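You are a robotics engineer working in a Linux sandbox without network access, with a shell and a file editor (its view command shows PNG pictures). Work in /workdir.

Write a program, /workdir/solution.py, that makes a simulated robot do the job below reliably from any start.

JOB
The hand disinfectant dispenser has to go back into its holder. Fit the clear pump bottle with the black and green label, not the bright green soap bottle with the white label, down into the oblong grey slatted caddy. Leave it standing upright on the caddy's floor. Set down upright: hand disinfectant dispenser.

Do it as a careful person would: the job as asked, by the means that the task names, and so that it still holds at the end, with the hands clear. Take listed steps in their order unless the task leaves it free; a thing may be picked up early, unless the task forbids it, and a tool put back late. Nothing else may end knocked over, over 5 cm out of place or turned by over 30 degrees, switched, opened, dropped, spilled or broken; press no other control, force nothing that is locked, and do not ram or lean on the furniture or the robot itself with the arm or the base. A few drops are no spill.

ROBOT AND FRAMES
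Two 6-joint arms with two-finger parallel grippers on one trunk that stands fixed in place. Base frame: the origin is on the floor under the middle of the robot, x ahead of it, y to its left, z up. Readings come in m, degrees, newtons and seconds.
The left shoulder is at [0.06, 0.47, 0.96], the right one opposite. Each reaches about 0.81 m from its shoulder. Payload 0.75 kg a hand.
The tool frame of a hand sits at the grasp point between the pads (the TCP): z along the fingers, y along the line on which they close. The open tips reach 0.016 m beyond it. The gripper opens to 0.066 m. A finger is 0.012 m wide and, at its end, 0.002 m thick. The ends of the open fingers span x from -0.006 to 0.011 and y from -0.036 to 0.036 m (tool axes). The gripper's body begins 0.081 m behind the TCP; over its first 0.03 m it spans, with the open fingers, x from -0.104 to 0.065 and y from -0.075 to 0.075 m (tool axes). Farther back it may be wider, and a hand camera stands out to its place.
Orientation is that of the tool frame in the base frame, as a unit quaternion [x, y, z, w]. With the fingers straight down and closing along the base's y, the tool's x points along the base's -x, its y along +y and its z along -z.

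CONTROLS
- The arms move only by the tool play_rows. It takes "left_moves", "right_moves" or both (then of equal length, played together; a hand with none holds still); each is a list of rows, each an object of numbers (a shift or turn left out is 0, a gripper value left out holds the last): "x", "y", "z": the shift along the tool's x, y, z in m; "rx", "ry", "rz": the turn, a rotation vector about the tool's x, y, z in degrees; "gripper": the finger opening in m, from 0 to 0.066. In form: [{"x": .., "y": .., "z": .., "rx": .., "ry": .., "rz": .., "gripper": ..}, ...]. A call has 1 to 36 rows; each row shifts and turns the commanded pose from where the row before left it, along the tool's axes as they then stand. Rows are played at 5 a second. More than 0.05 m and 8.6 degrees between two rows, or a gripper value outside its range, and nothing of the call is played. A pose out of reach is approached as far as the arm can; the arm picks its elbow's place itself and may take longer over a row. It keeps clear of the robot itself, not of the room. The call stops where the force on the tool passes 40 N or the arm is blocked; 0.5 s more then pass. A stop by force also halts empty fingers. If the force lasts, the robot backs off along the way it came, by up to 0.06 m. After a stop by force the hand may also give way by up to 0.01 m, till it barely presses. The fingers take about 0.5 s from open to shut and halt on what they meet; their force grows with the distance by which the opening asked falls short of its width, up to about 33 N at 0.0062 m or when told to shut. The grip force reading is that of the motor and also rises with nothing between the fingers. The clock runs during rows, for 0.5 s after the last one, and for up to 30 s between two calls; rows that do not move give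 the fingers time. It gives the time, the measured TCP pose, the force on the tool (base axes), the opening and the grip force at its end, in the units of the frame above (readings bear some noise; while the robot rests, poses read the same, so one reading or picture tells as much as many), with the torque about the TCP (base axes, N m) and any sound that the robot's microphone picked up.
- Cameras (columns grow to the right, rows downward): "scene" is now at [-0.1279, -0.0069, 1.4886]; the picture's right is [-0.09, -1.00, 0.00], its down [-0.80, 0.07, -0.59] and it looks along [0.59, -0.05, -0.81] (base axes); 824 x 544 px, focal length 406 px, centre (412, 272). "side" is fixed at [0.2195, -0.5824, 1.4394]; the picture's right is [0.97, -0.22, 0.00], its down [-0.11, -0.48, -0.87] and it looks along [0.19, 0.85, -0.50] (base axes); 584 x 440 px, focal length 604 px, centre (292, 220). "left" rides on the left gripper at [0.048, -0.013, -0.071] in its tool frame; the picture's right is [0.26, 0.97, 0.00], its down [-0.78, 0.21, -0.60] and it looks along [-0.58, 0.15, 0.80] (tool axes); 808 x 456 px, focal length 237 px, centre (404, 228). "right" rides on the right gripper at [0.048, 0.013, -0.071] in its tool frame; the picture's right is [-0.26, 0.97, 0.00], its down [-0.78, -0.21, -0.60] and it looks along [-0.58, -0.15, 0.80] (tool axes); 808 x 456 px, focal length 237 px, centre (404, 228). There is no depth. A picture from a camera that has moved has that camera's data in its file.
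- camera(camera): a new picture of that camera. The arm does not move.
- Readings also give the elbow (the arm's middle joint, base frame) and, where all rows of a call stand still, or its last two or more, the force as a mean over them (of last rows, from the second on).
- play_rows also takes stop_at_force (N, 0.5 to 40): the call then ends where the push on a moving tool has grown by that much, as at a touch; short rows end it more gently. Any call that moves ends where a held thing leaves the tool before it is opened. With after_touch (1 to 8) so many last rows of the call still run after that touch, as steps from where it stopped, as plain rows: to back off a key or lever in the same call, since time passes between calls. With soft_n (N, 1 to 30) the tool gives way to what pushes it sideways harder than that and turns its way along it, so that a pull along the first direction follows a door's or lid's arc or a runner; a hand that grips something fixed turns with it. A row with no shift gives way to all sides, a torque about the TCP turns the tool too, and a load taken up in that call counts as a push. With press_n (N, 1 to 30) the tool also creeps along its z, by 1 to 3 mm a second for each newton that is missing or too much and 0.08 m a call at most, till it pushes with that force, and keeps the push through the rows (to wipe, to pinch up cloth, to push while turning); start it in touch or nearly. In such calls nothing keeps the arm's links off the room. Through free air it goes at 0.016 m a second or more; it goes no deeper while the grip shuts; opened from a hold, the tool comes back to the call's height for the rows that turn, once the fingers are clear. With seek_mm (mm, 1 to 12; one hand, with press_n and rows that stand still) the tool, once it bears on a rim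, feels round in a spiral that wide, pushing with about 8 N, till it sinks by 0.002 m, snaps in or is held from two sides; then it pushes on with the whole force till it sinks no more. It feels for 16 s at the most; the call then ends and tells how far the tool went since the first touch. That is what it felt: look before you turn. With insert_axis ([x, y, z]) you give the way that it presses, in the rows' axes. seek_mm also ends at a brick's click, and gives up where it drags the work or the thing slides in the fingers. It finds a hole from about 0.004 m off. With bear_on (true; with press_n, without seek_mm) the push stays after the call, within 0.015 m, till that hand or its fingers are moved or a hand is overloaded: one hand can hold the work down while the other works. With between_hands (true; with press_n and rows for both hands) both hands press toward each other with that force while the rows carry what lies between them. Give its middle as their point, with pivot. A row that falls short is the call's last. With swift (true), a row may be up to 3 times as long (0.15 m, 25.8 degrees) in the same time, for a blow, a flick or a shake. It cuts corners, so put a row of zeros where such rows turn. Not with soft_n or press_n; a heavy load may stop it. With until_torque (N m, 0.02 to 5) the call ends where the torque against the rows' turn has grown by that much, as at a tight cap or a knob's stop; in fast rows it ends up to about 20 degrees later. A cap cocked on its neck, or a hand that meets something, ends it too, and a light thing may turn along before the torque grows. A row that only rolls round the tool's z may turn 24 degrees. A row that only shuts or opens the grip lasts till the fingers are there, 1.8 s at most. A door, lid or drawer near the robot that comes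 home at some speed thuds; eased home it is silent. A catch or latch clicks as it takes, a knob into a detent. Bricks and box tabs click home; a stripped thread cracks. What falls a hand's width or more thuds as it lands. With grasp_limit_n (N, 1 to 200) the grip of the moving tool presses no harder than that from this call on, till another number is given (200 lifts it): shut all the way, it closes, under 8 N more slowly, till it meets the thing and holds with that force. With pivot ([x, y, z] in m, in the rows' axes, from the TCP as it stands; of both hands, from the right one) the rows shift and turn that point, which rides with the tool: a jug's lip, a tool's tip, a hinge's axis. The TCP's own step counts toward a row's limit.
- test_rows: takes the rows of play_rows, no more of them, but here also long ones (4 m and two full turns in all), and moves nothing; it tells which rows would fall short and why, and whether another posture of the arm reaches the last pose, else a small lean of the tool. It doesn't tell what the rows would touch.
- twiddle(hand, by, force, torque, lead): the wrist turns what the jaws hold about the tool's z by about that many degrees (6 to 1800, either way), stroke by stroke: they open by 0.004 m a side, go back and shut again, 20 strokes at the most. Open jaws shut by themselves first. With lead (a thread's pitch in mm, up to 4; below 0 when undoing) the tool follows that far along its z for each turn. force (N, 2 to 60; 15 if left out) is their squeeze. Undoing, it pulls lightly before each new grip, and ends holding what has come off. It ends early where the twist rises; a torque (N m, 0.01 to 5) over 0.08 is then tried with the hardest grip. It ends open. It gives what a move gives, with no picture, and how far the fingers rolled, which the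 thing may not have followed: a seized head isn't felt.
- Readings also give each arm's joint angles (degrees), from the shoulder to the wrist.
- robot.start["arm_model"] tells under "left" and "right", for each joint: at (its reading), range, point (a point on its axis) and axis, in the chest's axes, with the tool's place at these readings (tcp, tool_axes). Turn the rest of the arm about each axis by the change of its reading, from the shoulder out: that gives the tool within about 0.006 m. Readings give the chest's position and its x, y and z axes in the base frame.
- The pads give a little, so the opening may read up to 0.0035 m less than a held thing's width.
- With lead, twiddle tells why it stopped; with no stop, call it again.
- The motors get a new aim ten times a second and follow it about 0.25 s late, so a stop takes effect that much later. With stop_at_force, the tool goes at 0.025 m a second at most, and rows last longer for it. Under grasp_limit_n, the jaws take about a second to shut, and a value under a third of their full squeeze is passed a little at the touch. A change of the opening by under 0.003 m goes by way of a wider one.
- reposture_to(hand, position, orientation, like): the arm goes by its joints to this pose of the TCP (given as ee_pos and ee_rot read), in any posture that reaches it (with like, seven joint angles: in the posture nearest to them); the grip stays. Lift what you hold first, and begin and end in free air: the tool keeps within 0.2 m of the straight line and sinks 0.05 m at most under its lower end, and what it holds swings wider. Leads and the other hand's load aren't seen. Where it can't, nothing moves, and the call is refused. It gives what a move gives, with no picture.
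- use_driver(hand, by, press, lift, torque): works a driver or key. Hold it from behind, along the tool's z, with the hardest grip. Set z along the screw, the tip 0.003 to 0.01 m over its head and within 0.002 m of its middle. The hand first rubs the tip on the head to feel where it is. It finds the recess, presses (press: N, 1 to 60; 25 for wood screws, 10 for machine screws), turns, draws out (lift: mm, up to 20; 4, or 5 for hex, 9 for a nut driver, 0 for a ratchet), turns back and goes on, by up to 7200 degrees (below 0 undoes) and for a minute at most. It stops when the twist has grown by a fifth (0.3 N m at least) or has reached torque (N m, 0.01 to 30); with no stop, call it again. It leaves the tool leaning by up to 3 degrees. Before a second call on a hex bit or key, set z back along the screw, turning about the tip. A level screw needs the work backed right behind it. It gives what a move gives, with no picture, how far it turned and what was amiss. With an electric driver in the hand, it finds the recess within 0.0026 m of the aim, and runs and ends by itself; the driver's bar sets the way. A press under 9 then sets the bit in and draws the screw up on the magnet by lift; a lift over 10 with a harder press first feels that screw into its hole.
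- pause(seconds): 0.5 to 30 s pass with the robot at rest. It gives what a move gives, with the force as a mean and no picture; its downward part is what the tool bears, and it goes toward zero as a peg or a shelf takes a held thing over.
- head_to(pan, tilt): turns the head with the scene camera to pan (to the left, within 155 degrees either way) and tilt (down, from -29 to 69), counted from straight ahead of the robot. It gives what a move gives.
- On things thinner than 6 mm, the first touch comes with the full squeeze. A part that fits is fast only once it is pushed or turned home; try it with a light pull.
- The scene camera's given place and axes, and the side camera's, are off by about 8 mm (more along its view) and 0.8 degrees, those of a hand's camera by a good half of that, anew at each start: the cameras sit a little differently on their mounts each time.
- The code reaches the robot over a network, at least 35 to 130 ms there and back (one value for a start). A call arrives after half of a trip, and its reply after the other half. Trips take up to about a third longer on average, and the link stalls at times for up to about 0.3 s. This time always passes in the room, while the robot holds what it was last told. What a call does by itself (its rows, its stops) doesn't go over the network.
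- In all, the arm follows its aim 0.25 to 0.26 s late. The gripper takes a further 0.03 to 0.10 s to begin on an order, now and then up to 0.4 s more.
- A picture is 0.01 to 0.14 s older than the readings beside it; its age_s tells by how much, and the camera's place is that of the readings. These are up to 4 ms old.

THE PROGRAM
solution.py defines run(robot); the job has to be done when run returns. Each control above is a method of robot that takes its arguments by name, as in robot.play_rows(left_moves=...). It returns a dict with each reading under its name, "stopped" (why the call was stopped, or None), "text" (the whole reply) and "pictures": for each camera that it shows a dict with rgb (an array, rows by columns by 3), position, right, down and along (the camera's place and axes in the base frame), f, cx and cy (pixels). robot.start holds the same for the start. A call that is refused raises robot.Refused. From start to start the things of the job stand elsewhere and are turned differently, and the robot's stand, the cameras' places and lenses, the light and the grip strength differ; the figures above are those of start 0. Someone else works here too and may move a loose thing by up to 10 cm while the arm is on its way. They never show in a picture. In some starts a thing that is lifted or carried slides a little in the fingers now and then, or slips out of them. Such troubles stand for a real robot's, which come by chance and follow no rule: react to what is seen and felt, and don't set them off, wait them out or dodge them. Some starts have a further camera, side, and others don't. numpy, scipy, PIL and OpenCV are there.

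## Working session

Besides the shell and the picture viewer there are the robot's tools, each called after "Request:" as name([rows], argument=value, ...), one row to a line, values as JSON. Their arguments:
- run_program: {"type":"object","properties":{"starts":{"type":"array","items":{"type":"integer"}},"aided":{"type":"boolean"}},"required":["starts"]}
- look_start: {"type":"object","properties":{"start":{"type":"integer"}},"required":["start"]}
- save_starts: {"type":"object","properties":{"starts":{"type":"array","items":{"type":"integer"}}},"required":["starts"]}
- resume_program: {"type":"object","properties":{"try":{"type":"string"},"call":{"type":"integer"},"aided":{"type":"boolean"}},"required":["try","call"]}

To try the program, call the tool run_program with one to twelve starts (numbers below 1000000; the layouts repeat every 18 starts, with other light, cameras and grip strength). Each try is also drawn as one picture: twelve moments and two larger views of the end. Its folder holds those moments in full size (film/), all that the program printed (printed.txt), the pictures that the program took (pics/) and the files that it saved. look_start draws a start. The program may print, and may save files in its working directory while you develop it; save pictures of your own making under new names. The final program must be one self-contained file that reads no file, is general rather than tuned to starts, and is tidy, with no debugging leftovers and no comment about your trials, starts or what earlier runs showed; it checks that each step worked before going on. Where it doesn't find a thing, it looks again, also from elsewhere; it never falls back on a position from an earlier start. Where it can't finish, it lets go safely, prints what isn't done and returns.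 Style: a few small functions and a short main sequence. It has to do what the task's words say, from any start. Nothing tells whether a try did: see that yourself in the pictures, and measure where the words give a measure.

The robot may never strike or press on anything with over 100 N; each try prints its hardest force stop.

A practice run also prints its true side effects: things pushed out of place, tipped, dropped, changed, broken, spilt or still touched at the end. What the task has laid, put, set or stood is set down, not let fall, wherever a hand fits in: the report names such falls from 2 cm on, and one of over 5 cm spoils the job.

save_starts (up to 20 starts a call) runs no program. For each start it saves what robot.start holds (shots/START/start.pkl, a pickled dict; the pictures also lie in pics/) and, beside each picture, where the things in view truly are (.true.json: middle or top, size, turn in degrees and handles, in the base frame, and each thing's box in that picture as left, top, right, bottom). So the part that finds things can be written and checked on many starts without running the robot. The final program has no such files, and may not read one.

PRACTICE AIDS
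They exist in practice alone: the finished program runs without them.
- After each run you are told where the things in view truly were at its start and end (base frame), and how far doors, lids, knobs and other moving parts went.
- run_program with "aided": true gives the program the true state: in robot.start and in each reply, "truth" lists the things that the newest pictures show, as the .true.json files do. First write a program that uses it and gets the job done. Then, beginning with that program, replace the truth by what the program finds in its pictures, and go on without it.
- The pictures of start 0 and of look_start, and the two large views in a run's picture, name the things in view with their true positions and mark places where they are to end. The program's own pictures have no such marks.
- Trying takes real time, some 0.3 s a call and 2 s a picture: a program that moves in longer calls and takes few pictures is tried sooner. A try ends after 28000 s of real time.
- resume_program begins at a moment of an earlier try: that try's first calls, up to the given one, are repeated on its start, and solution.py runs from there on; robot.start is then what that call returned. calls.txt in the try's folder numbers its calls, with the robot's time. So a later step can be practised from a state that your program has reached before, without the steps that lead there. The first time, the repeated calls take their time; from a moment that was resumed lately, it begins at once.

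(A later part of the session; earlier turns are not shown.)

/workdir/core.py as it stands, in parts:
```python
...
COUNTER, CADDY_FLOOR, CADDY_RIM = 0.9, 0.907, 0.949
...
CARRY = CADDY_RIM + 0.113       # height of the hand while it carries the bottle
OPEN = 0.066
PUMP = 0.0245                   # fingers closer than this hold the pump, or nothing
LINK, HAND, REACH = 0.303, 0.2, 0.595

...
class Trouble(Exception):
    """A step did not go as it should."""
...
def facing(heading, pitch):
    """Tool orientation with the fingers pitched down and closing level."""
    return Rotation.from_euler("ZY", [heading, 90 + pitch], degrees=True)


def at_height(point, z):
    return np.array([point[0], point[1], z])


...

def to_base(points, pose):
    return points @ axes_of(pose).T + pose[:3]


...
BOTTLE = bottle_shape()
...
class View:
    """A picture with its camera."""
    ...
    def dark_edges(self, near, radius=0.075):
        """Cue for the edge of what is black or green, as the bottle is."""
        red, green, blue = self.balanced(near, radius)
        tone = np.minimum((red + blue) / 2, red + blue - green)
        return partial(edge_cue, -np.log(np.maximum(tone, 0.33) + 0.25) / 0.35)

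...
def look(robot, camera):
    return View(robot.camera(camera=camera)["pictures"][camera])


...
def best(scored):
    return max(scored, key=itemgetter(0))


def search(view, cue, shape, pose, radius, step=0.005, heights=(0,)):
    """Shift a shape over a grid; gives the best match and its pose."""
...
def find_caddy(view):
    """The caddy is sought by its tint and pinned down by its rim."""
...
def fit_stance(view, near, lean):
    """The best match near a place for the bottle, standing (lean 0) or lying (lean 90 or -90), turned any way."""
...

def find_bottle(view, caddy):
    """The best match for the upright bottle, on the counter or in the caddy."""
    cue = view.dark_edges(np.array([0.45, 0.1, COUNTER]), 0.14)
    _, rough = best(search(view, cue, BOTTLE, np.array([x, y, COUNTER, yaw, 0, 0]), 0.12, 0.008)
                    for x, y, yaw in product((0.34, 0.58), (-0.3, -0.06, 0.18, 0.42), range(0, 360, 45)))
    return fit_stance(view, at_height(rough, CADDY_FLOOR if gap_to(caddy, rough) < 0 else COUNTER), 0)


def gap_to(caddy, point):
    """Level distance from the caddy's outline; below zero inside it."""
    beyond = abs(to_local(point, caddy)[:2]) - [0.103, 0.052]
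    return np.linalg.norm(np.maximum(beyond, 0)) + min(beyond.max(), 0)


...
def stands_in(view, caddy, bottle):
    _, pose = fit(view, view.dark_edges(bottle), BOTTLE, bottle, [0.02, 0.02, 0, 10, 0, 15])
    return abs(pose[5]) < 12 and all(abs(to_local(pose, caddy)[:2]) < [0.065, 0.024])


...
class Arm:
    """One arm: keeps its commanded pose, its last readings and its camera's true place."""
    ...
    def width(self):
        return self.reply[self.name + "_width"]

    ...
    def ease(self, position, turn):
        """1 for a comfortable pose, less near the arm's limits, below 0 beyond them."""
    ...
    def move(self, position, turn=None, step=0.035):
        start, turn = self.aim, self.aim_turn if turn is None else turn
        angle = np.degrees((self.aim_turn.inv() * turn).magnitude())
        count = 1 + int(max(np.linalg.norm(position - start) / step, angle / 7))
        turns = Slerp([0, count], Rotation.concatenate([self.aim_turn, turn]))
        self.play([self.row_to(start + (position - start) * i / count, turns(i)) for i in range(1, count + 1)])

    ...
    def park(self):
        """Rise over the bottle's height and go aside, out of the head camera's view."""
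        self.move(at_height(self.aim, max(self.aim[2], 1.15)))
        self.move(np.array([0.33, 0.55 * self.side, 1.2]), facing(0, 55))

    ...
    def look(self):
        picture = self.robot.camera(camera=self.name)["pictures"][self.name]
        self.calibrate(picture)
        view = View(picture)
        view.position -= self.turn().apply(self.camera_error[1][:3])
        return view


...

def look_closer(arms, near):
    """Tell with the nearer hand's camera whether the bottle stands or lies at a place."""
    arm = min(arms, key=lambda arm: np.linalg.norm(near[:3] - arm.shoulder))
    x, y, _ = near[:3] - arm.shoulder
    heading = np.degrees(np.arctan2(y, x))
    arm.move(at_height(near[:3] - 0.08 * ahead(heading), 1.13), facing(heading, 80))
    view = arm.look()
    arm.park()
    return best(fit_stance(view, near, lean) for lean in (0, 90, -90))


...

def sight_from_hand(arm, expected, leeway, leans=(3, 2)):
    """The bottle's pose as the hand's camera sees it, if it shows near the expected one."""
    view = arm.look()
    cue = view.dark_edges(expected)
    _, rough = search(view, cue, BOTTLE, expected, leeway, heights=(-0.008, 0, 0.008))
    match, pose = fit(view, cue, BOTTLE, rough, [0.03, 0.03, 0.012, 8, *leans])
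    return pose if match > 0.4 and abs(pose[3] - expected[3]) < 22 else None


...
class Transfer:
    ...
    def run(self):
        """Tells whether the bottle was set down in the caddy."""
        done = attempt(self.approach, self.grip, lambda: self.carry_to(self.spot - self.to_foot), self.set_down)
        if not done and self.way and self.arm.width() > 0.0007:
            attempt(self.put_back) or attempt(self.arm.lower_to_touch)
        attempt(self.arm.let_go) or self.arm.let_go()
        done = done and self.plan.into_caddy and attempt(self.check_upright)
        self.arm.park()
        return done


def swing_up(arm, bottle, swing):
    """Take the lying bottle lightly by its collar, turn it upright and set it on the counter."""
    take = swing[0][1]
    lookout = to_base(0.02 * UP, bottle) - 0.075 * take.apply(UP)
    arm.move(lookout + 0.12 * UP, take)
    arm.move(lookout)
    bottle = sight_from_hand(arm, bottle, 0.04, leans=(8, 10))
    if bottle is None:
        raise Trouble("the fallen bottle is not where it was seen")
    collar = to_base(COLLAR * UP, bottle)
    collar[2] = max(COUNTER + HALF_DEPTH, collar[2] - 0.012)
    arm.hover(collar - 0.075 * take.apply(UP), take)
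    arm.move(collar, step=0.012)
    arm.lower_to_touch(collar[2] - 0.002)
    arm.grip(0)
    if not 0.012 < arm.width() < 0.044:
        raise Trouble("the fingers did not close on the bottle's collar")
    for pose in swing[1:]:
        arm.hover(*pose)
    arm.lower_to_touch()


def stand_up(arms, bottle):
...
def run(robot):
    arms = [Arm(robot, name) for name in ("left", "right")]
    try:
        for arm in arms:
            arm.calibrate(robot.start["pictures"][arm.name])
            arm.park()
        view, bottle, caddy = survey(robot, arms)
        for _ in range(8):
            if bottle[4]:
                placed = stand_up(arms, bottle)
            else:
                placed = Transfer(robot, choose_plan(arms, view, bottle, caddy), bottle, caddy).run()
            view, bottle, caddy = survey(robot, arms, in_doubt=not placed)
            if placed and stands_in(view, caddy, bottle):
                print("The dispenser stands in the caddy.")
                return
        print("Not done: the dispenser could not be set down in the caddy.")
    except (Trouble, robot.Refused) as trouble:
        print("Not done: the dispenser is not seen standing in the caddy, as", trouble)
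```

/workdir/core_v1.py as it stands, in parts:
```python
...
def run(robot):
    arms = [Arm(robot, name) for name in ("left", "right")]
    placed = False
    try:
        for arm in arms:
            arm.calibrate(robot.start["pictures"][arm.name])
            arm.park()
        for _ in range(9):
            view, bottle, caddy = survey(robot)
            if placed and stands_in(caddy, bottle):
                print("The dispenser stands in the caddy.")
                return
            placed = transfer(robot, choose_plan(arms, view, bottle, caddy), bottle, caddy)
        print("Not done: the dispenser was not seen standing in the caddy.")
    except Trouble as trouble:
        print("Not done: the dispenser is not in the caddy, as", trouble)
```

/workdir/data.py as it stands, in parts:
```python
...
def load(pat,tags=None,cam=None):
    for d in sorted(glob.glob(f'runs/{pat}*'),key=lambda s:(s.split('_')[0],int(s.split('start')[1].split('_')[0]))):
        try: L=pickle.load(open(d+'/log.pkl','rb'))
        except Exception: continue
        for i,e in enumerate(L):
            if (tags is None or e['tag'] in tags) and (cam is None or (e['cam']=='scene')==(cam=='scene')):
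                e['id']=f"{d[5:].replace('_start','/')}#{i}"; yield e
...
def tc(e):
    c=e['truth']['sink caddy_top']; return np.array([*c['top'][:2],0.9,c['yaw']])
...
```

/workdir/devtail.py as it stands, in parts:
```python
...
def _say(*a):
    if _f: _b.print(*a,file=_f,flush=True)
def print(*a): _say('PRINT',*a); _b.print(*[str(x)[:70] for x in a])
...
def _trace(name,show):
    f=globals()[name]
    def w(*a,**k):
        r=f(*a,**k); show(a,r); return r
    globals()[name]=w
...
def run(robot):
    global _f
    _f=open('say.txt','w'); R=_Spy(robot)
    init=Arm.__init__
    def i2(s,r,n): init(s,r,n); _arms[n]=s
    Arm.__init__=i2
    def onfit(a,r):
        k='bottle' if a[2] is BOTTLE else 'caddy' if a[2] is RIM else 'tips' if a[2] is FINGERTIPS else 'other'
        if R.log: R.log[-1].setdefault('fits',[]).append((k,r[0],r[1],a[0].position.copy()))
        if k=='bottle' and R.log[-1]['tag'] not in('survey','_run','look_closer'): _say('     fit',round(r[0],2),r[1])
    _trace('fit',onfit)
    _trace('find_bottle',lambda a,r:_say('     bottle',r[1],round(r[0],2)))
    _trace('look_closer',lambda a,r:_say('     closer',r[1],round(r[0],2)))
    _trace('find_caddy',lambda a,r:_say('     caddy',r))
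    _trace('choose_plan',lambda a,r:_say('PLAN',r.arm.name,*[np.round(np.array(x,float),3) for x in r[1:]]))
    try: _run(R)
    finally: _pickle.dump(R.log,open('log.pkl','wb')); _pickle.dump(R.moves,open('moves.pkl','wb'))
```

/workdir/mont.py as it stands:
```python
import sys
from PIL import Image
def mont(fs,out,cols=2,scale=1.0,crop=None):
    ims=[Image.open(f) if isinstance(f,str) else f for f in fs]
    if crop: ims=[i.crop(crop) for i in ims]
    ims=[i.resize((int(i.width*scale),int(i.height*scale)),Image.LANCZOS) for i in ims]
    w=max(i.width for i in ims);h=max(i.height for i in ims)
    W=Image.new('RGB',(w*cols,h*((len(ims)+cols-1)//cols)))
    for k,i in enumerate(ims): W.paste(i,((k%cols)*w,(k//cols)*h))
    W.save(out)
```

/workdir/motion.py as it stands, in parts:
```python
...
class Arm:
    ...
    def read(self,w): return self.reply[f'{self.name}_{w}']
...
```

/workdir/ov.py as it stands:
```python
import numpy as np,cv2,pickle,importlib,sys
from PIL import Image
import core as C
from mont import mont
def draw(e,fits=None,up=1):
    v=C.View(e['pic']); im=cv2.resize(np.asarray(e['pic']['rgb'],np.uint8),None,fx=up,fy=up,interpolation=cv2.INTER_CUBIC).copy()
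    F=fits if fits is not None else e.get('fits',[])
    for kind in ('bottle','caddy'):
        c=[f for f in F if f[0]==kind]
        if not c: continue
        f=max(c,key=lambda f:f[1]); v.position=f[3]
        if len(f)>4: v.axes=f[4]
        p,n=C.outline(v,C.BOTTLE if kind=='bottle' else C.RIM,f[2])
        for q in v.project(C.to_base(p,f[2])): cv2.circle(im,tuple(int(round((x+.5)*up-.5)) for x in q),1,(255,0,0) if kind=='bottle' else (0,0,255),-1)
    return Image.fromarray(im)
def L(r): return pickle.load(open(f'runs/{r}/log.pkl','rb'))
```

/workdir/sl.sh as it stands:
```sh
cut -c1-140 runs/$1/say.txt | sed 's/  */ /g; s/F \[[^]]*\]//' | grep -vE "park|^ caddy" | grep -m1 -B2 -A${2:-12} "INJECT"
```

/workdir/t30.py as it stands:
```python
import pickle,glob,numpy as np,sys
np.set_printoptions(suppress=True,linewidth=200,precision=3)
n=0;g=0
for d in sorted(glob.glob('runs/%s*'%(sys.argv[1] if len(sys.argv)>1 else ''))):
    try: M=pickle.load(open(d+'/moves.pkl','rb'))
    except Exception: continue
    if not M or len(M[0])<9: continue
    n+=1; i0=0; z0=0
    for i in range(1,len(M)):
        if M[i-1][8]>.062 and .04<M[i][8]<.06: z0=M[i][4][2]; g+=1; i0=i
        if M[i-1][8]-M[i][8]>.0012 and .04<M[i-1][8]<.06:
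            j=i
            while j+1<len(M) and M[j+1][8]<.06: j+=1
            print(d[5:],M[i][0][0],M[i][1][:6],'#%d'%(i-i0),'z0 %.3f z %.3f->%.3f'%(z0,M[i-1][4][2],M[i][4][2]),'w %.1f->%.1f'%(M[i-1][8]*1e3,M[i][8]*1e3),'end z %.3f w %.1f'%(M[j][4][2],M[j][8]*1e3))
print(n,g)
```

```bash
cd /workdir && for s in 47 30 221; do echo == $s; bash sl.sh 029_start$s 400 | grep -E "INJECT|carry_to \[|put_back|_lg2|closer \[|  *bottle|survey|PRINT" | grep -v "look_closer" | cut -c1-100 | head -16; done; python t30.py 029
cat > t33.py <<'E'
from ov import *
from data import *
import sys
ims=[];seen={}
for e in load(sys.argv[1],['look_closer']):
    k=e['id'].split('#')[0]; seen[k]=seen.get(k,0)+1
    if seen[k]>int(sys.argv[2]): continue
    b=e['truth']['hand disinfectant bottle']
    F=[f for f in e['fits'] if f[0]=='bottle']
    print(e['id'],b['tilt'],['%.2f'%max(g[1] for g in F if g[2][4]==l) for l in (0,90,-90)])
    ims.append(draw(e).crop((260,30,560,280)))
mont(ims[:12],'pics/a.png',4,1)
E
python t33.py 029 2
```

```text
== 47
21 29.3s r carry_to [0.423 0.026 1.063] err [ 3. 5. -22.]  w 0.0475
22 30.6s r carry_to [ 0.448 -0.02 1.064] err [ 4. 3. -20.]  w 0.047
PRINT INJECT gap -0.024
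23 32.3s r carry_to [ 0.469 -0.068 1.064] err [ 0. -0. -8.]  w 0.0325
PRINT Trouble: the bottle slid in the fingers
24 33.6s r put_back [ 0.489 -0.104 1.073] err [-1. -1. -1.]  w 0.0325
30 PIC 6 scene _lg2 true [0.489, -0.108, 0.992] -78.0 6 caddy [0.503, -0.13] -90.0
31 PIC 7 right _lg2 true [0.489, -0.108, 0.992] -78.0 6 caddy [0.503, -0.13] -90.0
38 PIC 8 scene survey true [0.494, -0.109, 0.981] -92.0 0 caddy [0.509, -0.13] -90.0
 bottle [ 0.51 -0.116 0.907 265.006 0. 0. ] 0.73
 closer [ 0.509 -0.125 0.931 177.827 90. -25.339] 0.52
44 PIC 10 scene survey true [0.494, -0.109, 0.981] -92.0 0 caddy [0.509, -0.13] -90.0
 bottle [ 0.496 -0.116 0.907 265.098 0. 0. ] 0.7
 closer [ 0.513 -0.127 0.931 184.624 90. -19.992] 0.61
PRINT Trouble: the fingers did not close on the bottle's collar
66 PIC 13 scene survey true [0.518, -0.04, 0.97] -76.0 59 caddy [0.519, -0.12] -91.0
== 30
20 25.4s r carry_to [ 0.479 -0.068 1.065] err [ 4. 4. -18.]  w 0.0451
21 26.7s r carry_to [ 0.492 -0.121 1.064] err [ 5. 2. -18.]  w 0.0451
PRINT INJECT gap -0.040
22 28.4s r carry_to [ 0.499 -0.171 1.065] err [ 1. 2. -7.]  w 0.0161
PRINT Trouble: the bottle slid in the fingers
23 29.6s r put_back [ 0.505 -0.217 1.071] err [-2. -1. -3.]  w 0.0158
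24 PIC 5 scene _lg2 true [0.506, -0.227, 0.988] -108.0 3 caddy [0.505, -0.224] -89.0
25 PIC 6 right _lg2 true [0.506, -0.227, 0.988] -108.0 3 caddy [0.505, -0.224] -89.0
32 PIC 7 scene survey true [0.504, -0.222, 0.981] -107.0 0 caddy [0.505, -0.224] -89.0
 bottle [ 0.523 -0.24 0.907 250.968 0. 0. ] 0.94
 closer [ 0.501 -0.246 0.931 7.348 -90. -11.635] 0.51
38 PIC 9 scene survey true [0.504, -0.222, 0.981] -107.0 0 caddy [0.505, -0.224] -89.0
 bottle [ 0.525 -0.238 0.907 251.335 0. 0. ] 0.96
 closer [ 0.5 -0.245 0.931 4.461 -90. -23.763] 0.54
44 PIC 11 scene survey true [0.504, -0.222, 0.981] -107.0 0 caddy [0.505, -0.224] -89.0
 bottle [ 0.521 -0.242 0.907 255.123 0. 0. ] 0.95
== 221
19 26.1s l carry_to [0.391 0.093 1.062] err [-4. 3. -1.]  w 0.0473
20 27.4s l carry_to [0.413 0.043 1.062] err [-4. 1. -0.]  w 0.0473
PRINT INJECT gap -0.014
21 28.6s l carry_to [ 0.434 -0.005 1.064] err [-6. 1. 2.]  w 0.0
PRINT Trouble: the bottle slid in the fingers
22 PIC 5 scene _lg2 true [0.298, 0.067, 0.924] -117.0 90 caddy [0.46, -0.081] -90.0
23 PIC 6 left _lg2 true [0.298, 0.067, 0.924] -117.0 90 caddy [0.46, -0.081] -90.0
30 PIC 7 scene survey true [0.298, 0.067, 0.924] -117.0 90 caddy [0.46, -0.081] -90.0
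 bottle [ 0.312 0.032 0.9 241.965 0. 0. ] 0.55
 closer [ 0.346 0.056 0.9 237.183 0. 0. ] 0.61
PRINT Trouble: the bottle is not where it was seen
52 PIC 14 scene survey true [0.298, 0.067, 0.924] -117.0 90 caddy [0.46, -0.081] -90.0
 bottle [ 0.312 0.032 0.9 243.577 0. 0. ] 0.55
 closer [ 0.369 0.048 0.924 252.318 90. 23.437] 0.68
PRINT Trouble: the fingers did not close on the bottle's collar
78 PIC 17 scene _lg2 true [0.298, 0.067, 0.924] -117.0 90 caddy [0.46, -0.081] -90.0
029_start208 l carry_ #4 z0 0.983 z 1.062->1.068 w 47.3->28.0 end z 1.032 w 28.0
029_start208 l carry_ #1 z0 0.983 z 0.983->1.062 w 47.3->33.6 end z 1.037 w 33.6
029_start218 r carry_ #4 z0 0.983 z 1.066->1.070 w 46.8->0.0 end z 1.070 w 0.0
029_start22 l carry_ #6 z0 0.982 z 1.062->1.067 w 46.1->22.1 end z 1.070 w 22.1
029_start221 l carry_ #6 z0 0.985 z 1.062->1.064 w 47.3->0.0 end z 1.064 w 0.0
029_start30 r carry_ #7 z0 0.981 z 1.064->1.065 w 45.1->16.1 end z 1.071 w 15.8
029_start34 l carry_ #4 z0 0.982 z 1.063->1.066 w 47.2->33.0 end z 1.040 w 32.8
029_start43 l carry_ #6 z0 0.984 z 1.062->1.070 w 47.3->29.9 end z 1.044 w 29.9
029_start47 r carry_ #6 z0 0.982 z 1.064->1.064 w 47.0->32.5 end z 1.050 w 32.5
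8 15
029/22#8 0 ['0.90', '0.64', '0.62']
029/30#8 0 ['0.42', '0.49', '0.51']
029/30#10 0 ['0.43', '0.50', '0.54']
029/34#8 0 ['0.59', '0.59', '0.48']
029/43#8 0 ['0.55', '0.56', '0.52']
029/43#10 0 ['0.56', '0.56', '0.51']
029/47#9 0 ['0.47', '0.52', '0.46']
029/47#11 0 ['0.47', '0.61', '0.55']
029/208#9 0 ['0.81', '0.48', '0.41']
029/208#18 0 ['0.77', '0.43', '0.40']
029/218#8 0 ['0.64', '0.54', '0.55']
029/221#8 90 ['0.61', '0.54', '0.49']
029/221#15 90 ['0.62', '0.68', '0.52']
```

View /workdir/pics/a.png

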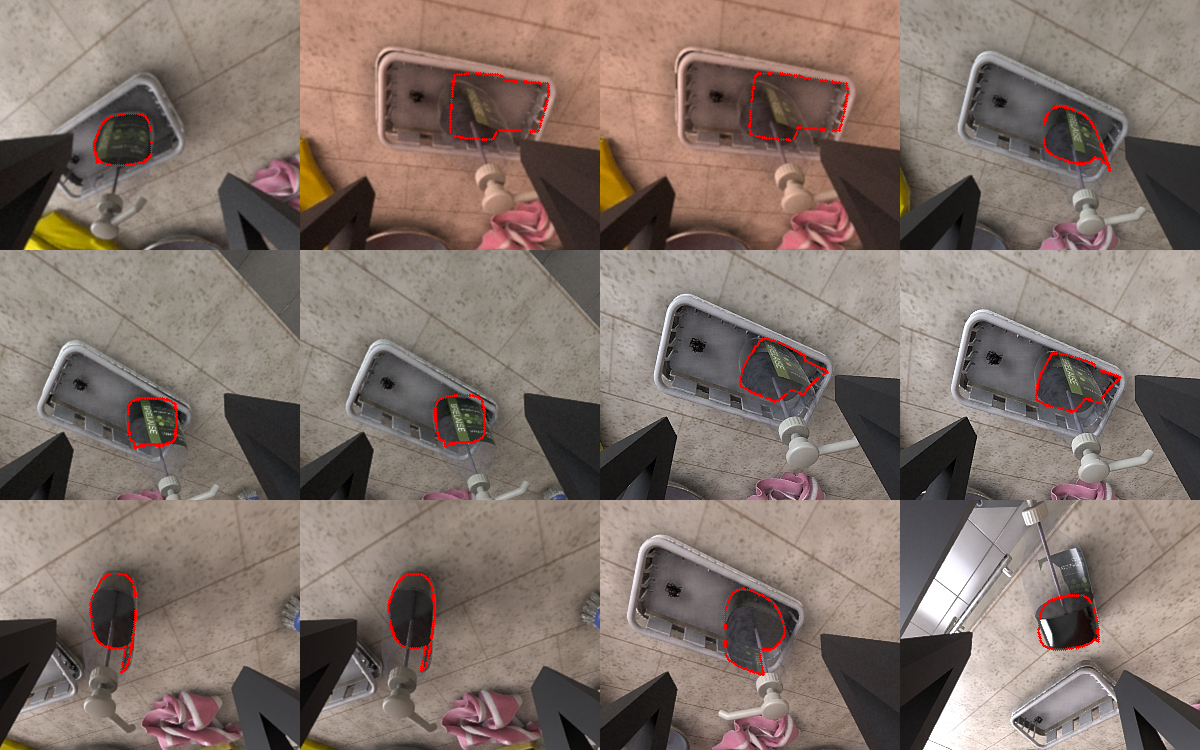

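```bash
cd /workdir && cat > t34.py <<'E'
from ov import *
from data import *
from multiprocessing import Pool
def one(e):
    v=C.View(e['pic']); F=[f for f in e['fits'] if f[0]=='bottle' and f[2][4]==0 and f[2][5]==0]; f=max(F,key=lambda f:f[1])
    l=C.best(C.fit_stance(v,f[2],s) for s in (90,-90)); b=e['truth']['hand disinfectant bottle']
    hd=0
    if b['tilt']>50:
        mid=C.to_base(.074*C.UP,l[1]); cad=max((f for f in e['fits'] if f[0]=='caddy'),key=lambda f:f[1])[2]
        hd=np.linalg.norm((mid-np.array(b['centre'])-(cad[:3]-tc(e)[:3]))[:2]) if 'sink caddy_top' in e['truth'] else -1
    return e['id'],b['tilt'],f[2][2]>.905,round(f[1],2),round(l[0],2),round(hd,3)
E=[e for p in ('01[1-3]','019','02[0-57-9]') for e in load(p,['survey']) if 'hand disinfectant bottle' in e['truth'] and any(f[0]=='bottle' for f in e.get('fits',[]))]
with Pool(2) as P: R=P.map(one,E)
pickle.dump(R,open('t34.pkl','wb'))
for ins in (1,0):
    U=sorted((round(r[4]-r[3],2),r[3],r[0]) for r in R if r[2]==ins and r[1]<10); print('inside' if ins else 'outside','upright',len(U),[(float(a),float(b),c) for a,b,c in U[-5:]],'min match',np.sort([u[1] for u in U])[:6])
    L=sorted((round(r[4]-r[3],2),r[3],r[5],r[0]) for r in R if r[2]==ins and r[1]>=10); print('  lying',len(L),[(float(a),float(b),float(c),d) for a,b,c,d in L[:12]]); print('  err',np.sort([l[2] for l in L])[::-1][:14])
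print([r for r in R if r[0].startswith('029/221')])
E
time python t34.py
```

```text
inside upright 44 [(0.12999999523162842, 0.7300000190734863, '027/214#7'), (0.15000000596046448, 0.6800000071525574, '029/43#7'), (0.15000000596046448, 0.699999988079071, '029/47#10'), (0.15000000596046448, 0.75, '012/47#22'), (0.18000000715255737, 0.7300000190734863, '029/47#8')] min match [0.68 0.68 0.69 0.7  0.73 0.73]
  lying 21 [(0.009999999776482582, 0.8399999737739563, 0.08, '027/218#25'), (0.019999999552965164, 0.46000000834465027, 0.0, '025/202#17'), (0.029999999329447746, 0.8500000238418579, 0.079, '027/218#41'), (0.029999999329447746, 0.8500000238418579, 0.079, '027/218#49'), (0.03999999910593033, 0.8500000238418579, 0.079, '027/218#55'), (0.05000000074505806, 0.8399999737739563, 0.079, '027/218#33'), (0.10999999940395355, 0.4099999964237213, 0.0, '025/202#13'), (0.12999999523162842, 0.6800000071525574, 0.019, '027/218#10'), (0.12999999523162842, 0.6800000071525574, 0.019, '027/218#7'), (0.14000000059604645, 0.36000001430511475, 0.0, '025/202#15'), (0.14000000059604645, 0.5600000023841858, 0.058, '027/218#16'), (0.14000000059604645, 0.6800000071525574, 0.019, '028/218#0')]
  err [0.103 0.08  0.079 0.079 0.079 0.079 0.068 0.066 0.065 0.059 0.058 0.057 0.019 0.019]
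outside upright 55 [(-0.029999999329447746, 0.9700000286102295, '012/53#0'), (-0.019999999552965164, 0.9300000071525574, '012/47#0'), (-0.009999999776482582, 0.8700000047683716, '025/207#15'), (-0.009999999776482582, 0.9300000071525574, '012/47#14'), (-0.009999999776482582, 0.9399999976158142, '012/47#7')] min match [0.77 0.79 0.82 0.82 0.82 0.83]
  lying 19 [(0.07000000029802322, 0.47999998927116394, 0.0, '025/205#5'), (0.07999999821186066, 0.4399999976158142, 0.0, '025/205#9'), (0.10000000149011612, 0.4399999976158142, 0.0, '025/205#7'), (0.1899999976158142, 0.5600000023841858, 0.002, '029/221#24'), (0.20000000298023224, 0.5600000023841858, 0.002, '029/221#19'), (0.20999999344348907, 0.550000011920929, 0.002, '029/221#14'), (0.20999999344348907, 0.550000011920929, 0.002, '029/221#7'), (0.2199999988079071, 0.5400000214576721, 0.002, '029/221#49'), (0.2199999988079071, 0.550000011920929, 0.002, '029/221#29'), (0.2199999988079071, 0.550000011920929, 0.003, '029/221#58'), (0.23000000417232513, 0.5400000214576721, 0.001, '029/221#60'), (0.23000000417232513, 0.5400000214576721, 0.003, '029/221#39')]
  err [0.015 0.014 0.013 0.008 0.008 0.007 0.004 0.003 0.003 0.002 0.002 0.002 0.002 0.002]
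[('029/221#0', 0, np.False_, np.float32(0.84), np.float32(0.61), 0), ('029/221#7', 90, np.False_, np.float32(0.55), np.float32(0.76), np.float64(0.002)), ('029/221#14', 90, np.False_, np.float32(0.55), np.float32(0.76), np.float64(0.002)), ('029/221#19', 90, np.False_, np.float32(0.56), np.float32(0.76), np.float64(0.002)), ('029/221#24', 90, np.False_, np.float32(0.56), np.float32(0.75), np.float64(0.002)), ('029/221#29', 90, np.False_, np.float32(0.55), np.float32(0.77), np.float64(0.002)), ('029/221#39', 90, np.False_, np.float32(0.54), np.float32(0.77), np.float64(0.003)), ('029/221#49', 90, np.False_, np.float32(0.54), np.float32(0.76), np.float64(0.002)), ('029/221#58', 90, np.False_, np.float32(0.55), np.float32(0.77), np.float64(0.003)), ('029/221#60', 90, np.False_, np.float32(0.54), np.float32(0.77), np.float64(0.001))]
real	1m19.320s
user	2m30.838s
sys	0m1.143s
```

```bash
cd /workdir && python - <<'E'
s=open('core.py').read()
old=s[s.index("def look_closer"):s.index("def sight_from_hand")]
new='''def views(robot, arms):
    """Views of the counter: from the head in several directions, then from each hand."""
    for pan, tilt in ((3, 45), (25, 50), (-20, 50), (3, 55)):
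        robot.head_to(pan=pan, tilt=tilt)
        yield look(robot, "scene")
    for arm in arms:
        arm.move(np.array([0.36, 0.08 * arm.side, 1.2]), facing(0, 45))
        view = arm.look()
        arm.park()
        yield view


def survey(robot, arms):
    """Find the caddy and the bottle, looking from elsewhere if need be."""
    for view in views(robot, arms):
        caddy = find_caddy(view)
        bottle = None if caddy is None else find_bottle(view, caddy)
        if bottle is not None:
            return view, bottle, caddy
    raise Trouble("the bottle or the caddy is not in sight")


'''
s=s.replace(old,new)
old=s[s.index("def find_bottle"):s.index("def gap_to")]
new='''def find_bottle(view, caddy):
    """The bottle's pose: standing in the caddy, or standing or lying on the counter."""
    cue = view.dark_edges(np.array([0.45, 0.1, COUNTER]), 0.14)
    _, rough = best(search(view, cue, BOTTLE, np.array([x, y, COUNTER, yaw, 0, 0]), 0.12, 0.008)
                    for x, y, yaw in product((0.34, 0.58), (-0.3, -0.06, 0.18, 0.42), range(0, 360, 45)))
    inside = gap_to(caddy, rough) < 0
    fits = [fit_stance(view, at_height(rough, CADDY_FLOOR if inside else COUNTER), lean)
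            for lean in ((0,) if inside else (0, 90, -90))]
    match, pose = best((match * (0.94 if pose[4] else 1), pose) for match, pose in fits)
    return pose if match > 0.6 else None


'''
s=s.replace(old,new)
s=s.replace(", in_doubt=not placed)",")")
open('core.py','w').write(s)
d=open('devtail.py').read()
d=d.replace("""_say('     bottle',r[1],round(r[0],2)))""","""_say('     bottle',r,round(max(f[1] for f in R.log[-1]['fits'] if f[0]=='bottle'),2)))""")
d=d.replace("""    _trace('look_closer',lambda a,r:_say('     closer',r[1],round(r[0],2)))\n""","")
open('devtail.py','w').write(d)
E
grep -n -A14 "def views\|def survey" core_v3.py | head -40
cat > blind.py <<'E'

_views=views; _k=[0]
def views(robot,arms):
    _k[0]+=1
    for i,v in enumerate(_views(robot,arms)):
        if _k[0]>1 or i>=4: yield v
E
cat core.py devtail.py blind.py > solution.py
```

```text
430:def survey(robot):
431-    """Find the caddy and the bottle, looking in other directions if need be."""
432-    for pan, tilt in ((3, 45), (25, 50), (-20, 50)):
433-        robot.head_to(pan=pan, tilt=tilt)
434-        view = look(robot, "scene")
435-        caddy = find_caddy(view)
436-        bottle = None if caddy is None else find_bottle(view, caddy)
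437-        if bottle is not None:
438-            return view, bottle, caddy
439-    raise Trouble("the caddy is not in sight" if caddy is None else "no upright bottle is in sight")
440-
441-
442-def sight_from_hand(arm, expected, leeway, lean=3):
443-    """The bottle's pose as the hand's camera sees it, if it shows near the expected one."""
444-    view = arm.look()
```

Request:
run_program(starts=[212,213,215,219], aided=true)

```text
start 212: the program ran to its end; ended at 29 s after 20 calls; force stops 0; side effects: none; picture: runs/030_start212/film.png
truly, at the start (base frame, m): hand disinfectant bottle middle [0.307, 0.243, 0.974], turned 4.0 degrees; sink caddy top [0.46, -0.08, 0.907], turned -90.0 degrees; disinfectant pump middle [0.3, 0.237, 1.065], slid to -0.0 (shut 0.0, open 0.009); sink caddy middle [0.46, -0.08, 0.926], turned -90.0 degrees; steel wool tuft middle [0.458, -0.144, 0.915], turned -90.0 degrees; drip tray middle [0.46, -0.08, 0.908], turned -90.0 degrees; dish brush middle [0.54, 0.42, 0.92], turned -90.0 degrees; store cupboard drawer middle [0.55, -0.092, 0.777], slid to 0.0 (shut 0.0, open 0.595)
truly, at the end (base frame, m): hand disinfectant bottle middle [0.307, 0.243, 0.974], turned 4.0 degrees; sink caddy top [0.46, -0.08, 0.907], turned -90.0 degrees; sink plug middle [0.36, -0.6, 0.913], turned -90.0 degrees; disinfectant pump middle [0.3, 0.237, 1.065], slid to -0.0 (shut 0.0, open 0.009); dish brush middle [0.54, 0.42, 0.92], turned -90.0 degrees; mug middle [0.61, 0.63, 0.947], turned -120.0 degrees; teaspoon middle [0.57, 0.79, 0.907], turned -80.0 degrees
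truly, parts that move: disinfectant pump slides from 0 (shut) to 9 (open) mm: -0 at the start, -0 to -0 on the way, -0 at the end; store cupboard drawer slides from 0 (shut) to 595 (open) mm: 0 at the start, 0 to 0 on the way, 0 at the end
Not done: the dispenser is not seen standing in the caddy, as the bottle or the caddy is not in sight

start 213: the program ran to its end; ended at 29 s after 20 calls; force stops 0; side effects: none; picture: runs/030_start213/film.png
truly, at the start (base frame, m): hand disinfectant bottle middle [0.545, 0.256, 0.974], turned -146.0 degrees; sink caddy top [0.46, -0.03, 0.907], turned -90.0 degrees; disinfectant pump middle [0.548, 0.264, 1.065], slid to -0.0 (shut 0.0, open 0.009); steel wool tuft middle [0.458, -0.095, 0.915], turned -90.0 degrees; sink caddy middle [0.46, -0.03, 0.926], turned -90.0 degrees; drip tray middle [0.46, -0.03, 0.908], turned -90.0 degrees; dish brush middle [0.54, 0.47, 0.92], turned -90.0 degrees; store cupboard drawer middle [0.55, -0.042, 0.777], slid to 0.0 (shut 0.0, open 0.595); dish cloth middle [0.711, 0.169, 0.914], its own corners [[0.672, 0.2, 0.901], [0.628, 0.125, 0.902], [0.794, 0.098, 0.901], [0.803, 0.268, 0.904]], 29% lying open
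truly, at the end (base frame, m): hand disinfectant bottle middle [0.545, 0.256, 0.974], turned -146.0 degrees; sink caddy top [0.46, -0.03, 0.907], turned -90.0 degrees; sink plug middle [0.36, -0.55, 0.913], turned -90.0 degrees; dish brush middle [0.54, 0.47, 0.92], turned -90.0 degrees; disinfectant pump middle [0.548, 0.264, 1.065], slid to -0.0 (shut 0.0, open 0.009); mug middle [0.61, 0.68, 0.947], turned -120.0 degrees; sink plug middle [0.36, -0.85, 0.913], turned -90.0 degrees
truly, parts that move: disinfectant pump slides from 0 (shut) to 9 (open) mm: -0 at the start, -0 to -0 on the way, -0 at the end; store cupboard drawer slides from 0 (shut) to 595 (open) mm: 0 at the start, 0 to 0 on the way, 0 at the end
Not done: the dispenser is not seen standing in the caddy, as the bottle or the caddy is not in sight

start 215: the program ran to its end; ended at 28 s after 20 calls; force stops 0; side effects: none; picture: runs/030_start215/film.png
truly, at the start (base frame, m): hand disinfectant bottle middle [0.405, 0.198, 0.974], turned -86.0 degrees; sink caddy top [0.46, -0.18, 0.907], turned -90.0 degrees; sink caddy middle [0.46, -0.18, 0.926], turned -90.0 degrees; drip tray middle [0.46, -0.18, 0.908], turned -90.0 degrees; steel wool tuft middle [0.458, -0.244, 0.915], turned -90.0 degrees; teaspoon middle [0.57, 0.69, 0.907], turned -80.0 degrees; disinfectant pump middle [0.399, 0.205, 1.065], slid to -0.0 (shut 0.0, open 0.009); measuring jug middle [0.615, 0.9, 0.972], turned -70.0 degrees; mug middle [0.61, 0.53, 0.947], turned -120.0 degrees; tumbler middle [0.71, 0.72, 0.946], turned -90.0 degrees; kitchen scale tare button middle [0.549, 1.035, 0.919], slid to -0.0 (shut 0.0, open 0.002); store cupboard drawer middle [0.55, -0.192, 0.777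], slid to 0.0 (shut 0.0, open 0.595)
truly, at the end (base frame, m): hand disinfectant bottle middle [0.405, 0.198, 0.974], turned -86.0 degrees; sink caddy top [0.46, -0.18, 0.907], turned -90.0 degrees; sink plug middle [0.36, -0.7, 0.913], turned -90.0 degrees; disinfectant pump middle [0.399, 0.205, 1.065], slid to -0.0 (shut 0.0, open 0.009); mug middle [0.61, 0.53, 0.947], turned -120.0 degrees; teaspoon middle [0.57, 0.69, 0.907], turned -80.0 degrees; rubber glove middle [0.657, -0.465, 0.924]; dish brush middle [0.54, 0.32, 0.92], turned -90.0 degrees; steel wool tuft middle [0.458, -0.244, 0.915], turned -90.0 degrees
truly, parts that move: disinfectant pump slides from 0 (shut) to 9 (open) mm: -0 at the start, -0 to -0 on the way, -0 at the end; kitchen scale tare button slides from 0 (shut) to 2 (open) mm: -0 at the start, -0 to -0 on the way, -0 at the end; store cupboard drawer slides from 0 (shut) to 595 (open) mm: 0 at the start, 0 to 0 on the way, 0 at the end
Not done: the dispenser is not seen standing in the caddy, as the bottle or the caddy is not in sight

start 219: the program ran to its end; ended at 29 s after 20 calls; force stops 0; side effects: none; picture: runs/030_start219/film.png
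truly, at the start (base frame, m): hand disinfectant bottle middle [0.537, 0.083, 0.974], turned 44.0 degrees; sink caddy top [0.51, -0.13, 0.907], turned -90.0 degrees; sink caddy middle [0.51, -0.13, 0.926], turned -90.0 degrees; steel wool tuft middle [0.508, -0.194, 0.915], turned -90.0 degrees; drip tray middle [0.51, -0.13, 0.908], turned -90.0 degrees; teaspoon middle [0.62, 0.74, 0.907], turned -80.0 degrees; disinfectant pump middle [0.535, 0.074, 1.065], slid to -0.0 (shut 0.0, open 0.009); mug middle [0.66, 0.58, 0.947], turned -120.0 degrees; measuring jug middle [0.665, 0.95, 0.972], turned -70.0 degrees
truly, at the end (base frame, m): hand disinfectant bottle middle [0.537, 0.083, 0.974], turned 44.0 degrees; sink caddy top [0.51, -0.13, 0.907], turned -90.0 degrees; sink plug middle [0.41, -0.65, 0.913], turned -90.0 degrees; mug middle [0.66, 0.58, 0.947], turned -120.0 degrees; dish brush middle [0.59, 0.37, 0.92], turned -90.0 degrees; teaspoon middle [0.62, 0.74, 0.907], turned -80.0 degrees
truly, parts that move: disinfectant pump slides from 0 (shut) to 9 (open) mm: -0 at the start, -0 to -0 on the way, -0 at the end
Not done: the dispenser is not seen standing in the caddy, as the bottle or the caddy is not in sight
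```

```bash
cd /workdir && cat > t35.py <<'E'
from ov import *
from data import *
ims=[]
for e in load('030',None,'hand'):
    print(e['id'],[(k,round(float(max((f[1] for f in e.get('fits',[]) if f[0]==k),default=-1)),2)) for k in('caddy','bottle')])
    ims.append(draw(e))
mont(ims,'pics/a.png',3,.55)
E
python t35.py
```

```text
030/212#4 [('caddy', 0.07), ('bottle', -1.0)]
030/212#5 [('caddy', 0.26), ('bottle', -1.0)]
030/213#4 [('caddy', 0.08), ('bottle', -1.0)]
030/213#5 [('caddy', 0.13), ('bottle', -1.0)]
030/215#4 [('caddy', -0.07), ('bottle', -1.0)]
030/215#5 [('caddy', 0.26), ('bottle', -1.0)]
030/219#4 [('caddy', 0.09), ('bottle', -1.0)]
030/219#5 [('caddy', 0.27), ('bottle', 0.51)]
```

View /workdir/pics/a.png

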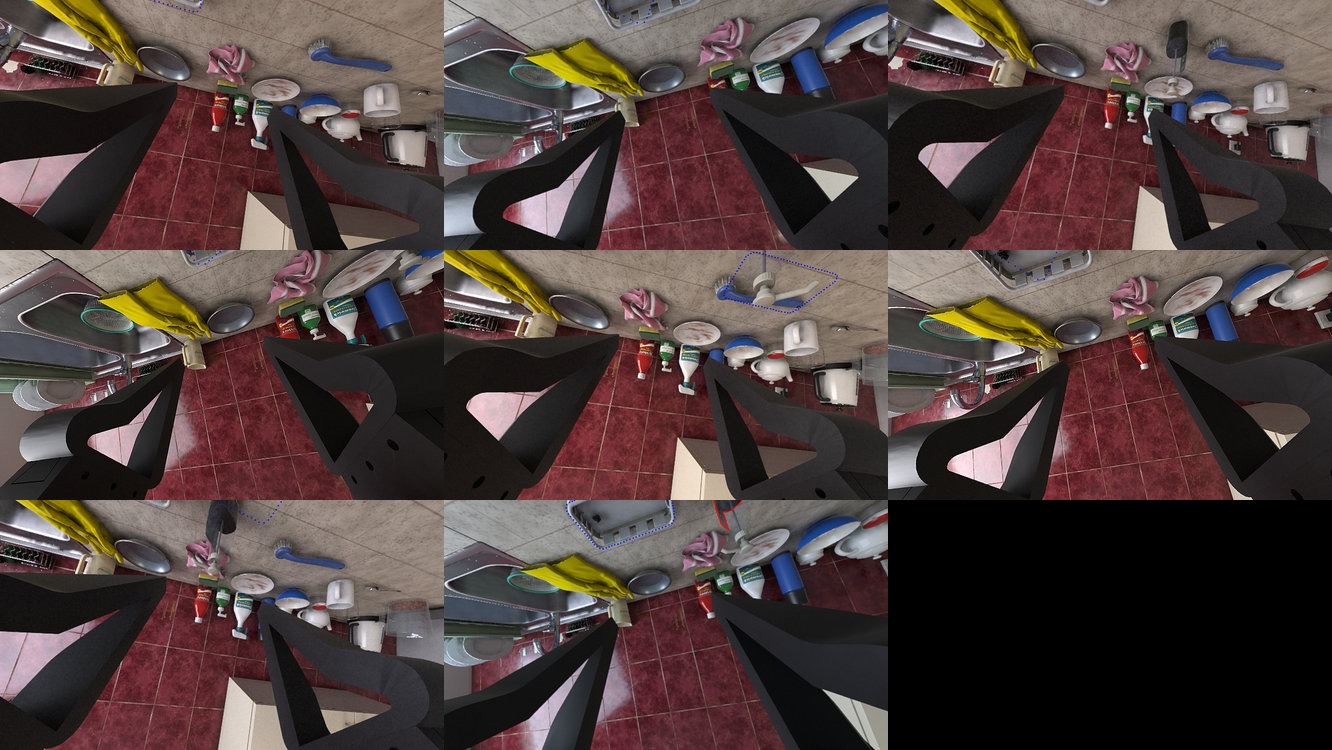

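```bash
cd /workdir && python - <<'E'
import core as C,pickle,numpy as np,types
d=pickle.load(open('shots/0/start.pkl','rb')); R=types.SimpleNamespace(start=d)
for n,y in(('left',.1),('right',0)):
    a=C.Arm(R,n)
    print(n,[(x,z,p,round(float(a.ease(np.array([x,y,z]),C.facing(0,p))),2)) for x in(.26,.32) for z in(1.13,1.16) for p in(75,85)])
E
python - <<'E'
import sys; sys.path.insert(0,'/workdir')
s=open('/workdir/core.py').read()
s=s.replace("arm.move(np.array([0.36, 0.08 * arm.side, 1.2]), facing(0, 45))","arm.move(np.array([0.3, 0.04 + 0.08 * arm.side, 1.15]), facing(0, 80))")
open('/workdir/core.py','w').write(s)
E
cat core.py devtail.py blind.py > solution.py
```

```text
left [(0.26, 1.13, 75, 0.63), (0.26, 1.13, 85, 0.38), (0.26, 1.16, 75, 0.36), (0.26, 1.16, 85, 0.08), (0.32, 1.13, 75, 0.6), (0.32, 1.13, 85, 0.24), (0.32, 1.16, 75, 0.3), (0.32, 1.16, 85, -1.0)]
right [(0.26, 1.13, 75, -1.0), (0.26, 1.13, 85, -1.0), (0.26, 1.16, 75, -1.0), (0.26, 1.16, 85, -1.0), (0.32, 1.13, 75, -1.0), (0.32, 1.13, 85, -1.0), (0.32, 1.16, 75, -1.0), (0.32, 1.16, 85, -1.0)]
```

```bash
cd /workdir && sed -i 's/np.array(\[0.3, 0.04 + 0.08 \* arm.side, 1.15\]), facing(0, 80)/np.array([0.28, 0.1 * arm.side, 1.15]), facing(0, 80)/' core.py && cat core.py devtail.py blind.py > solution.py
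```

```text
(no output)
```

Request:
run_program(starts=[212,213,219], aided=true)

```text
start 212: the program ran to its end; ended at 67 s after 55 calls; force stops 0; side effects: none; picture: runs/031_start212/film.png
truly, at the start (base frame, m): hand disinfectant bottle middle [0.307, 0.243, 0.974], turned 4.0 degrees; sink caddy top [0.46, -0.08, 0.907], turned -90.0 degrees; disinfectant pump middle [0.3, 0.237, 1.065], slid to -0.0 (shut 0.0, open 0.009); sink caddy middle [0.46, -0.08, 0.926], turned -90.0 degrees; steel wool tuft middle [0.458, -0.144, 0.915], turned -90.0 degrees; drip tray middle [0.46, -0.08, 0.908], turned -90.0 degrees; dish brush middle [0.54, 0.42, 0.92], turned -90.0 degrees; store cupboard drawer middle [0.55, -0.092, 0.777], slid to 0.0 (shut 0.0, open 0.595)
truly, at the end (base frame, m): hand disinfectant bottle middle [0.464, -0.086, 0.981], turned -78.0 degrees; sink caddy top [0.46, -0.08, 0.907], turned -90.0 degrees; sink plug middle [0.36, -0.6, 0.913], turned -90.0 degrees; dish brush middle [0.54, 0.42, 0.92], turned -90.0 degrees; mug middle [0.61, 0.63, 0.947], turned -120.0 degrees; teaspoon middle [0.57, 0.79, 0.907], turned -80.0 degrees
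truly, parts that move: disinfectant pump slides from 0 (shut) to 9 (open) mm: -0 at the start, -0 to -0 on the way, -0 at the end; store cupboard drawer slides from 0 (shut) to 595 (open) mm: 0 at the start, 0 to 0 on the way, 0 at the end; pan cupboard drawer slides from 0 (shut) to 595 (open) mm: 0 at the start, 0 to 0 on the way, 0 at the end
The dispenser stands in the caddy.

start 213: the program ran to its end; ended at 115 s after 94 calls; force stops 0; side effects: none; picture: runs/031_start213/film.png
truly, at the start (base frame, m): hand disinfectant bottle middle [0.545, 0.256, 0.974], turned -146.0 degrees; sink caddy top [0.46, -0.03, 0.907], turned -90.0 degrees; disinfectant pump middle [0.548, 0.264, 1.065], slid to -0.0 (shut 0.0, open 0.009); steel wool tuft middle [0.458, -0.095, 0.915], turned -90.0 degrees; sink caddy middle [0.46, -0.03, 0.926], turned -90.0 degrees; drip tray middle [0.46, -0.03, 0.908], turned -90.0 degrees; dish brush middle [0.54, 0.47, 0.92], turned -90.0 degrees; store cupboard drawer middle [0.55, -0.042, 0.777], slid to 0.0 (shut 0.0, open 0.595); dish cloth middle [0.711, 0.169, 0.914], its own corners [[0.672, 0.2, 0.901], [0.628, 0.125, 0.902], [0.794, 0.098, 0.901], [0.803, 0.268, 0.904]], 29% lying open
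truly, at the end (base frame, m): hand disinfectant bottle middle [0.468, -0.026, 0.981], turned 86.0 degrees; sink caddy top [0.46, -0.03, 0.907], turned -90.0 degrees; sink plug middle [0.36, -0.55, 0.913], turned -90.0 degrees; dish brush middle [0.54, 0.47, 0.92], turned -90.0 degrees; mug middle [0.61, 0.68, 0.947], turned -120.0 degrees; sink plug middle [0.36, -0.85, 0.913], turned -90.0 degrees
truly, parts that move: disinfectant pump slides from 0 (shut) to 9 (open) mm: -0 at the start, -0 to -0 on the way, -0 at the end; store cupboard drawer slides from 0 (shut) to 595 (open) mm: 0 at the start, 0 to 0 on the way, 0 at the end; pan cupboard drawer slides from 0 (shut) to 595 (open) mm: 0 at the start, 0 to 0 on the way, 0 at the end; soap dispenser pump slides from 0 (shut) to 13 (open) mm: -0 at the start, -0 to -0 on the way, -0 at the end; washing-up liquid flip lid turns from 0 (shut) to 150 (open) degrees: -0 at the start, -0 to -0 on the way, -0 at the end
Trouble: the bottle slid in the fingers
Trouble: the bottle slid in the fingers
The dispenser stands in the caddy.

start 219: the program ran to its end; ended at 29 s after 20 calls; force stops 0; side effects: none; picture: runs/031_start219/film.png
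truly, at the start (base frame, m): hand disinfectant bottle middle [0.537, 0.083, 0.974], turned 44.0 degrees; sink caddy top [0.51, -0.13, 0.907], turned -90.0 degrees; sink caddy middle [0.51, -0.13, 0.926], turned -90.0 degrees; steel wool tuft middle [0.508, -0.194, 0.915], turned -90.0 degrees; drip tray middle [0.51, -0.13, 0.908], turned -90.0 degrees; teaspoon middle [0.62, 0.74, 0.907], turned -80.0 degrees; disinfectant pump middle [0.535, 0.074, 1.065], slid to -0.0 (shut 0.0, open 0.009); mug middle [0.66, 0.58, 0.947], turned -120.0 degrees; measuring jug middle [0.665, 0.95, 0.972], turned -70.0 degrees
truly, at the end (base frame, m): hand disinfectant bottle middle [0.537, 0.083, 0.974], turned 44.0 degrees; sink caddy top [0.51, -0.13, 0.907], turned -90.0 degrees; sink plug middle [0.41, -0.65, 0.913], turned -90.0 degrees; mug middle [0.66, 0.58, 0.947], turned -120.0 degrees; dish brush middle [0.59, 0.37, 0.92], turned -90.0 degrees; teaspoon middle [0.62, 0.74, 0.907], turned -80.0 degrees
truly, parts that move: disinfectant pump slides from 0 (shut) to 9 (open) mm: -0 at the start, -0 to -0 on the way, -0 at the end
Not done: the dispenser is not seen standing in the caddy, as the bottle or the caddy is not in sight
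```

```bash
cd /workdir && python - <<'E'
s=open('core.py').read()
s=s.replace('''    for view in views(robot, arms):
        caddy = find_caddy(view)
        bottle =''','''    caddy = None
    for view in views(robot, arms):
        seen = find_caddy(view)
        caddy = caddy if seen is None else seen
        bottle =''')
s=s.replace('''            if bottle[4]:
                placed = stand_up(arms, bottle)
            else:''','''            placed = False
            if is_lying(bottle):
                stand_up(arms, bottle)
            else:''')
s=s.replace("(0.94 if pose[4] else 1)","(0.94 if is_lying(pose) else 1)")
s=s.replace('''def to_base(points, pose):''','''def is_lying(pose):
    return abs(pose[4]) > 45


def to_base(points, pose):''')
s=s.replace('''    return abs(pose[5]) < 12 and all(''','''    return max(abs(pose[4:])) < 12 and all(''')
s=s.replace("Take the lying bottle lightly by its collar","Take the lying bottle by its collar")
s=s.replace('''OPEN = 0.066
PUMP = 0.0245                   # fingers closer than this hold the pump, or nothing
''','''OPEN, SHUT = 0.066, 0.0007
PUMP = 0.0245                   # fingers closer than this hold the pump, or nothing
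''')
s=s.replace("self.arm.width() > 0.0007","self.arm.width() > SHUT")
open('core.py','w').write(s)
E
awk 'length>120{print FILENAME": "FNR": "length}' core.py; cat core.py devtail.py > solution.py; python t30.py 031
```

```text
core.py: 417: 122
core.py: 448: 127
core.py: 451: 123
core.py: 529: 122
core.py: 531: 130
core.py: 622: 128
031_start213 l carry_ #1 z0 0.983 z 0.983->1.063 w 47.3->19.5 end z 1.065 w 19.5
031_start213 l carry_ #1 z0 0.983 z 0.983->1.060 w 47.3->43.0 end z 1.019 w 42.8
3 4
```

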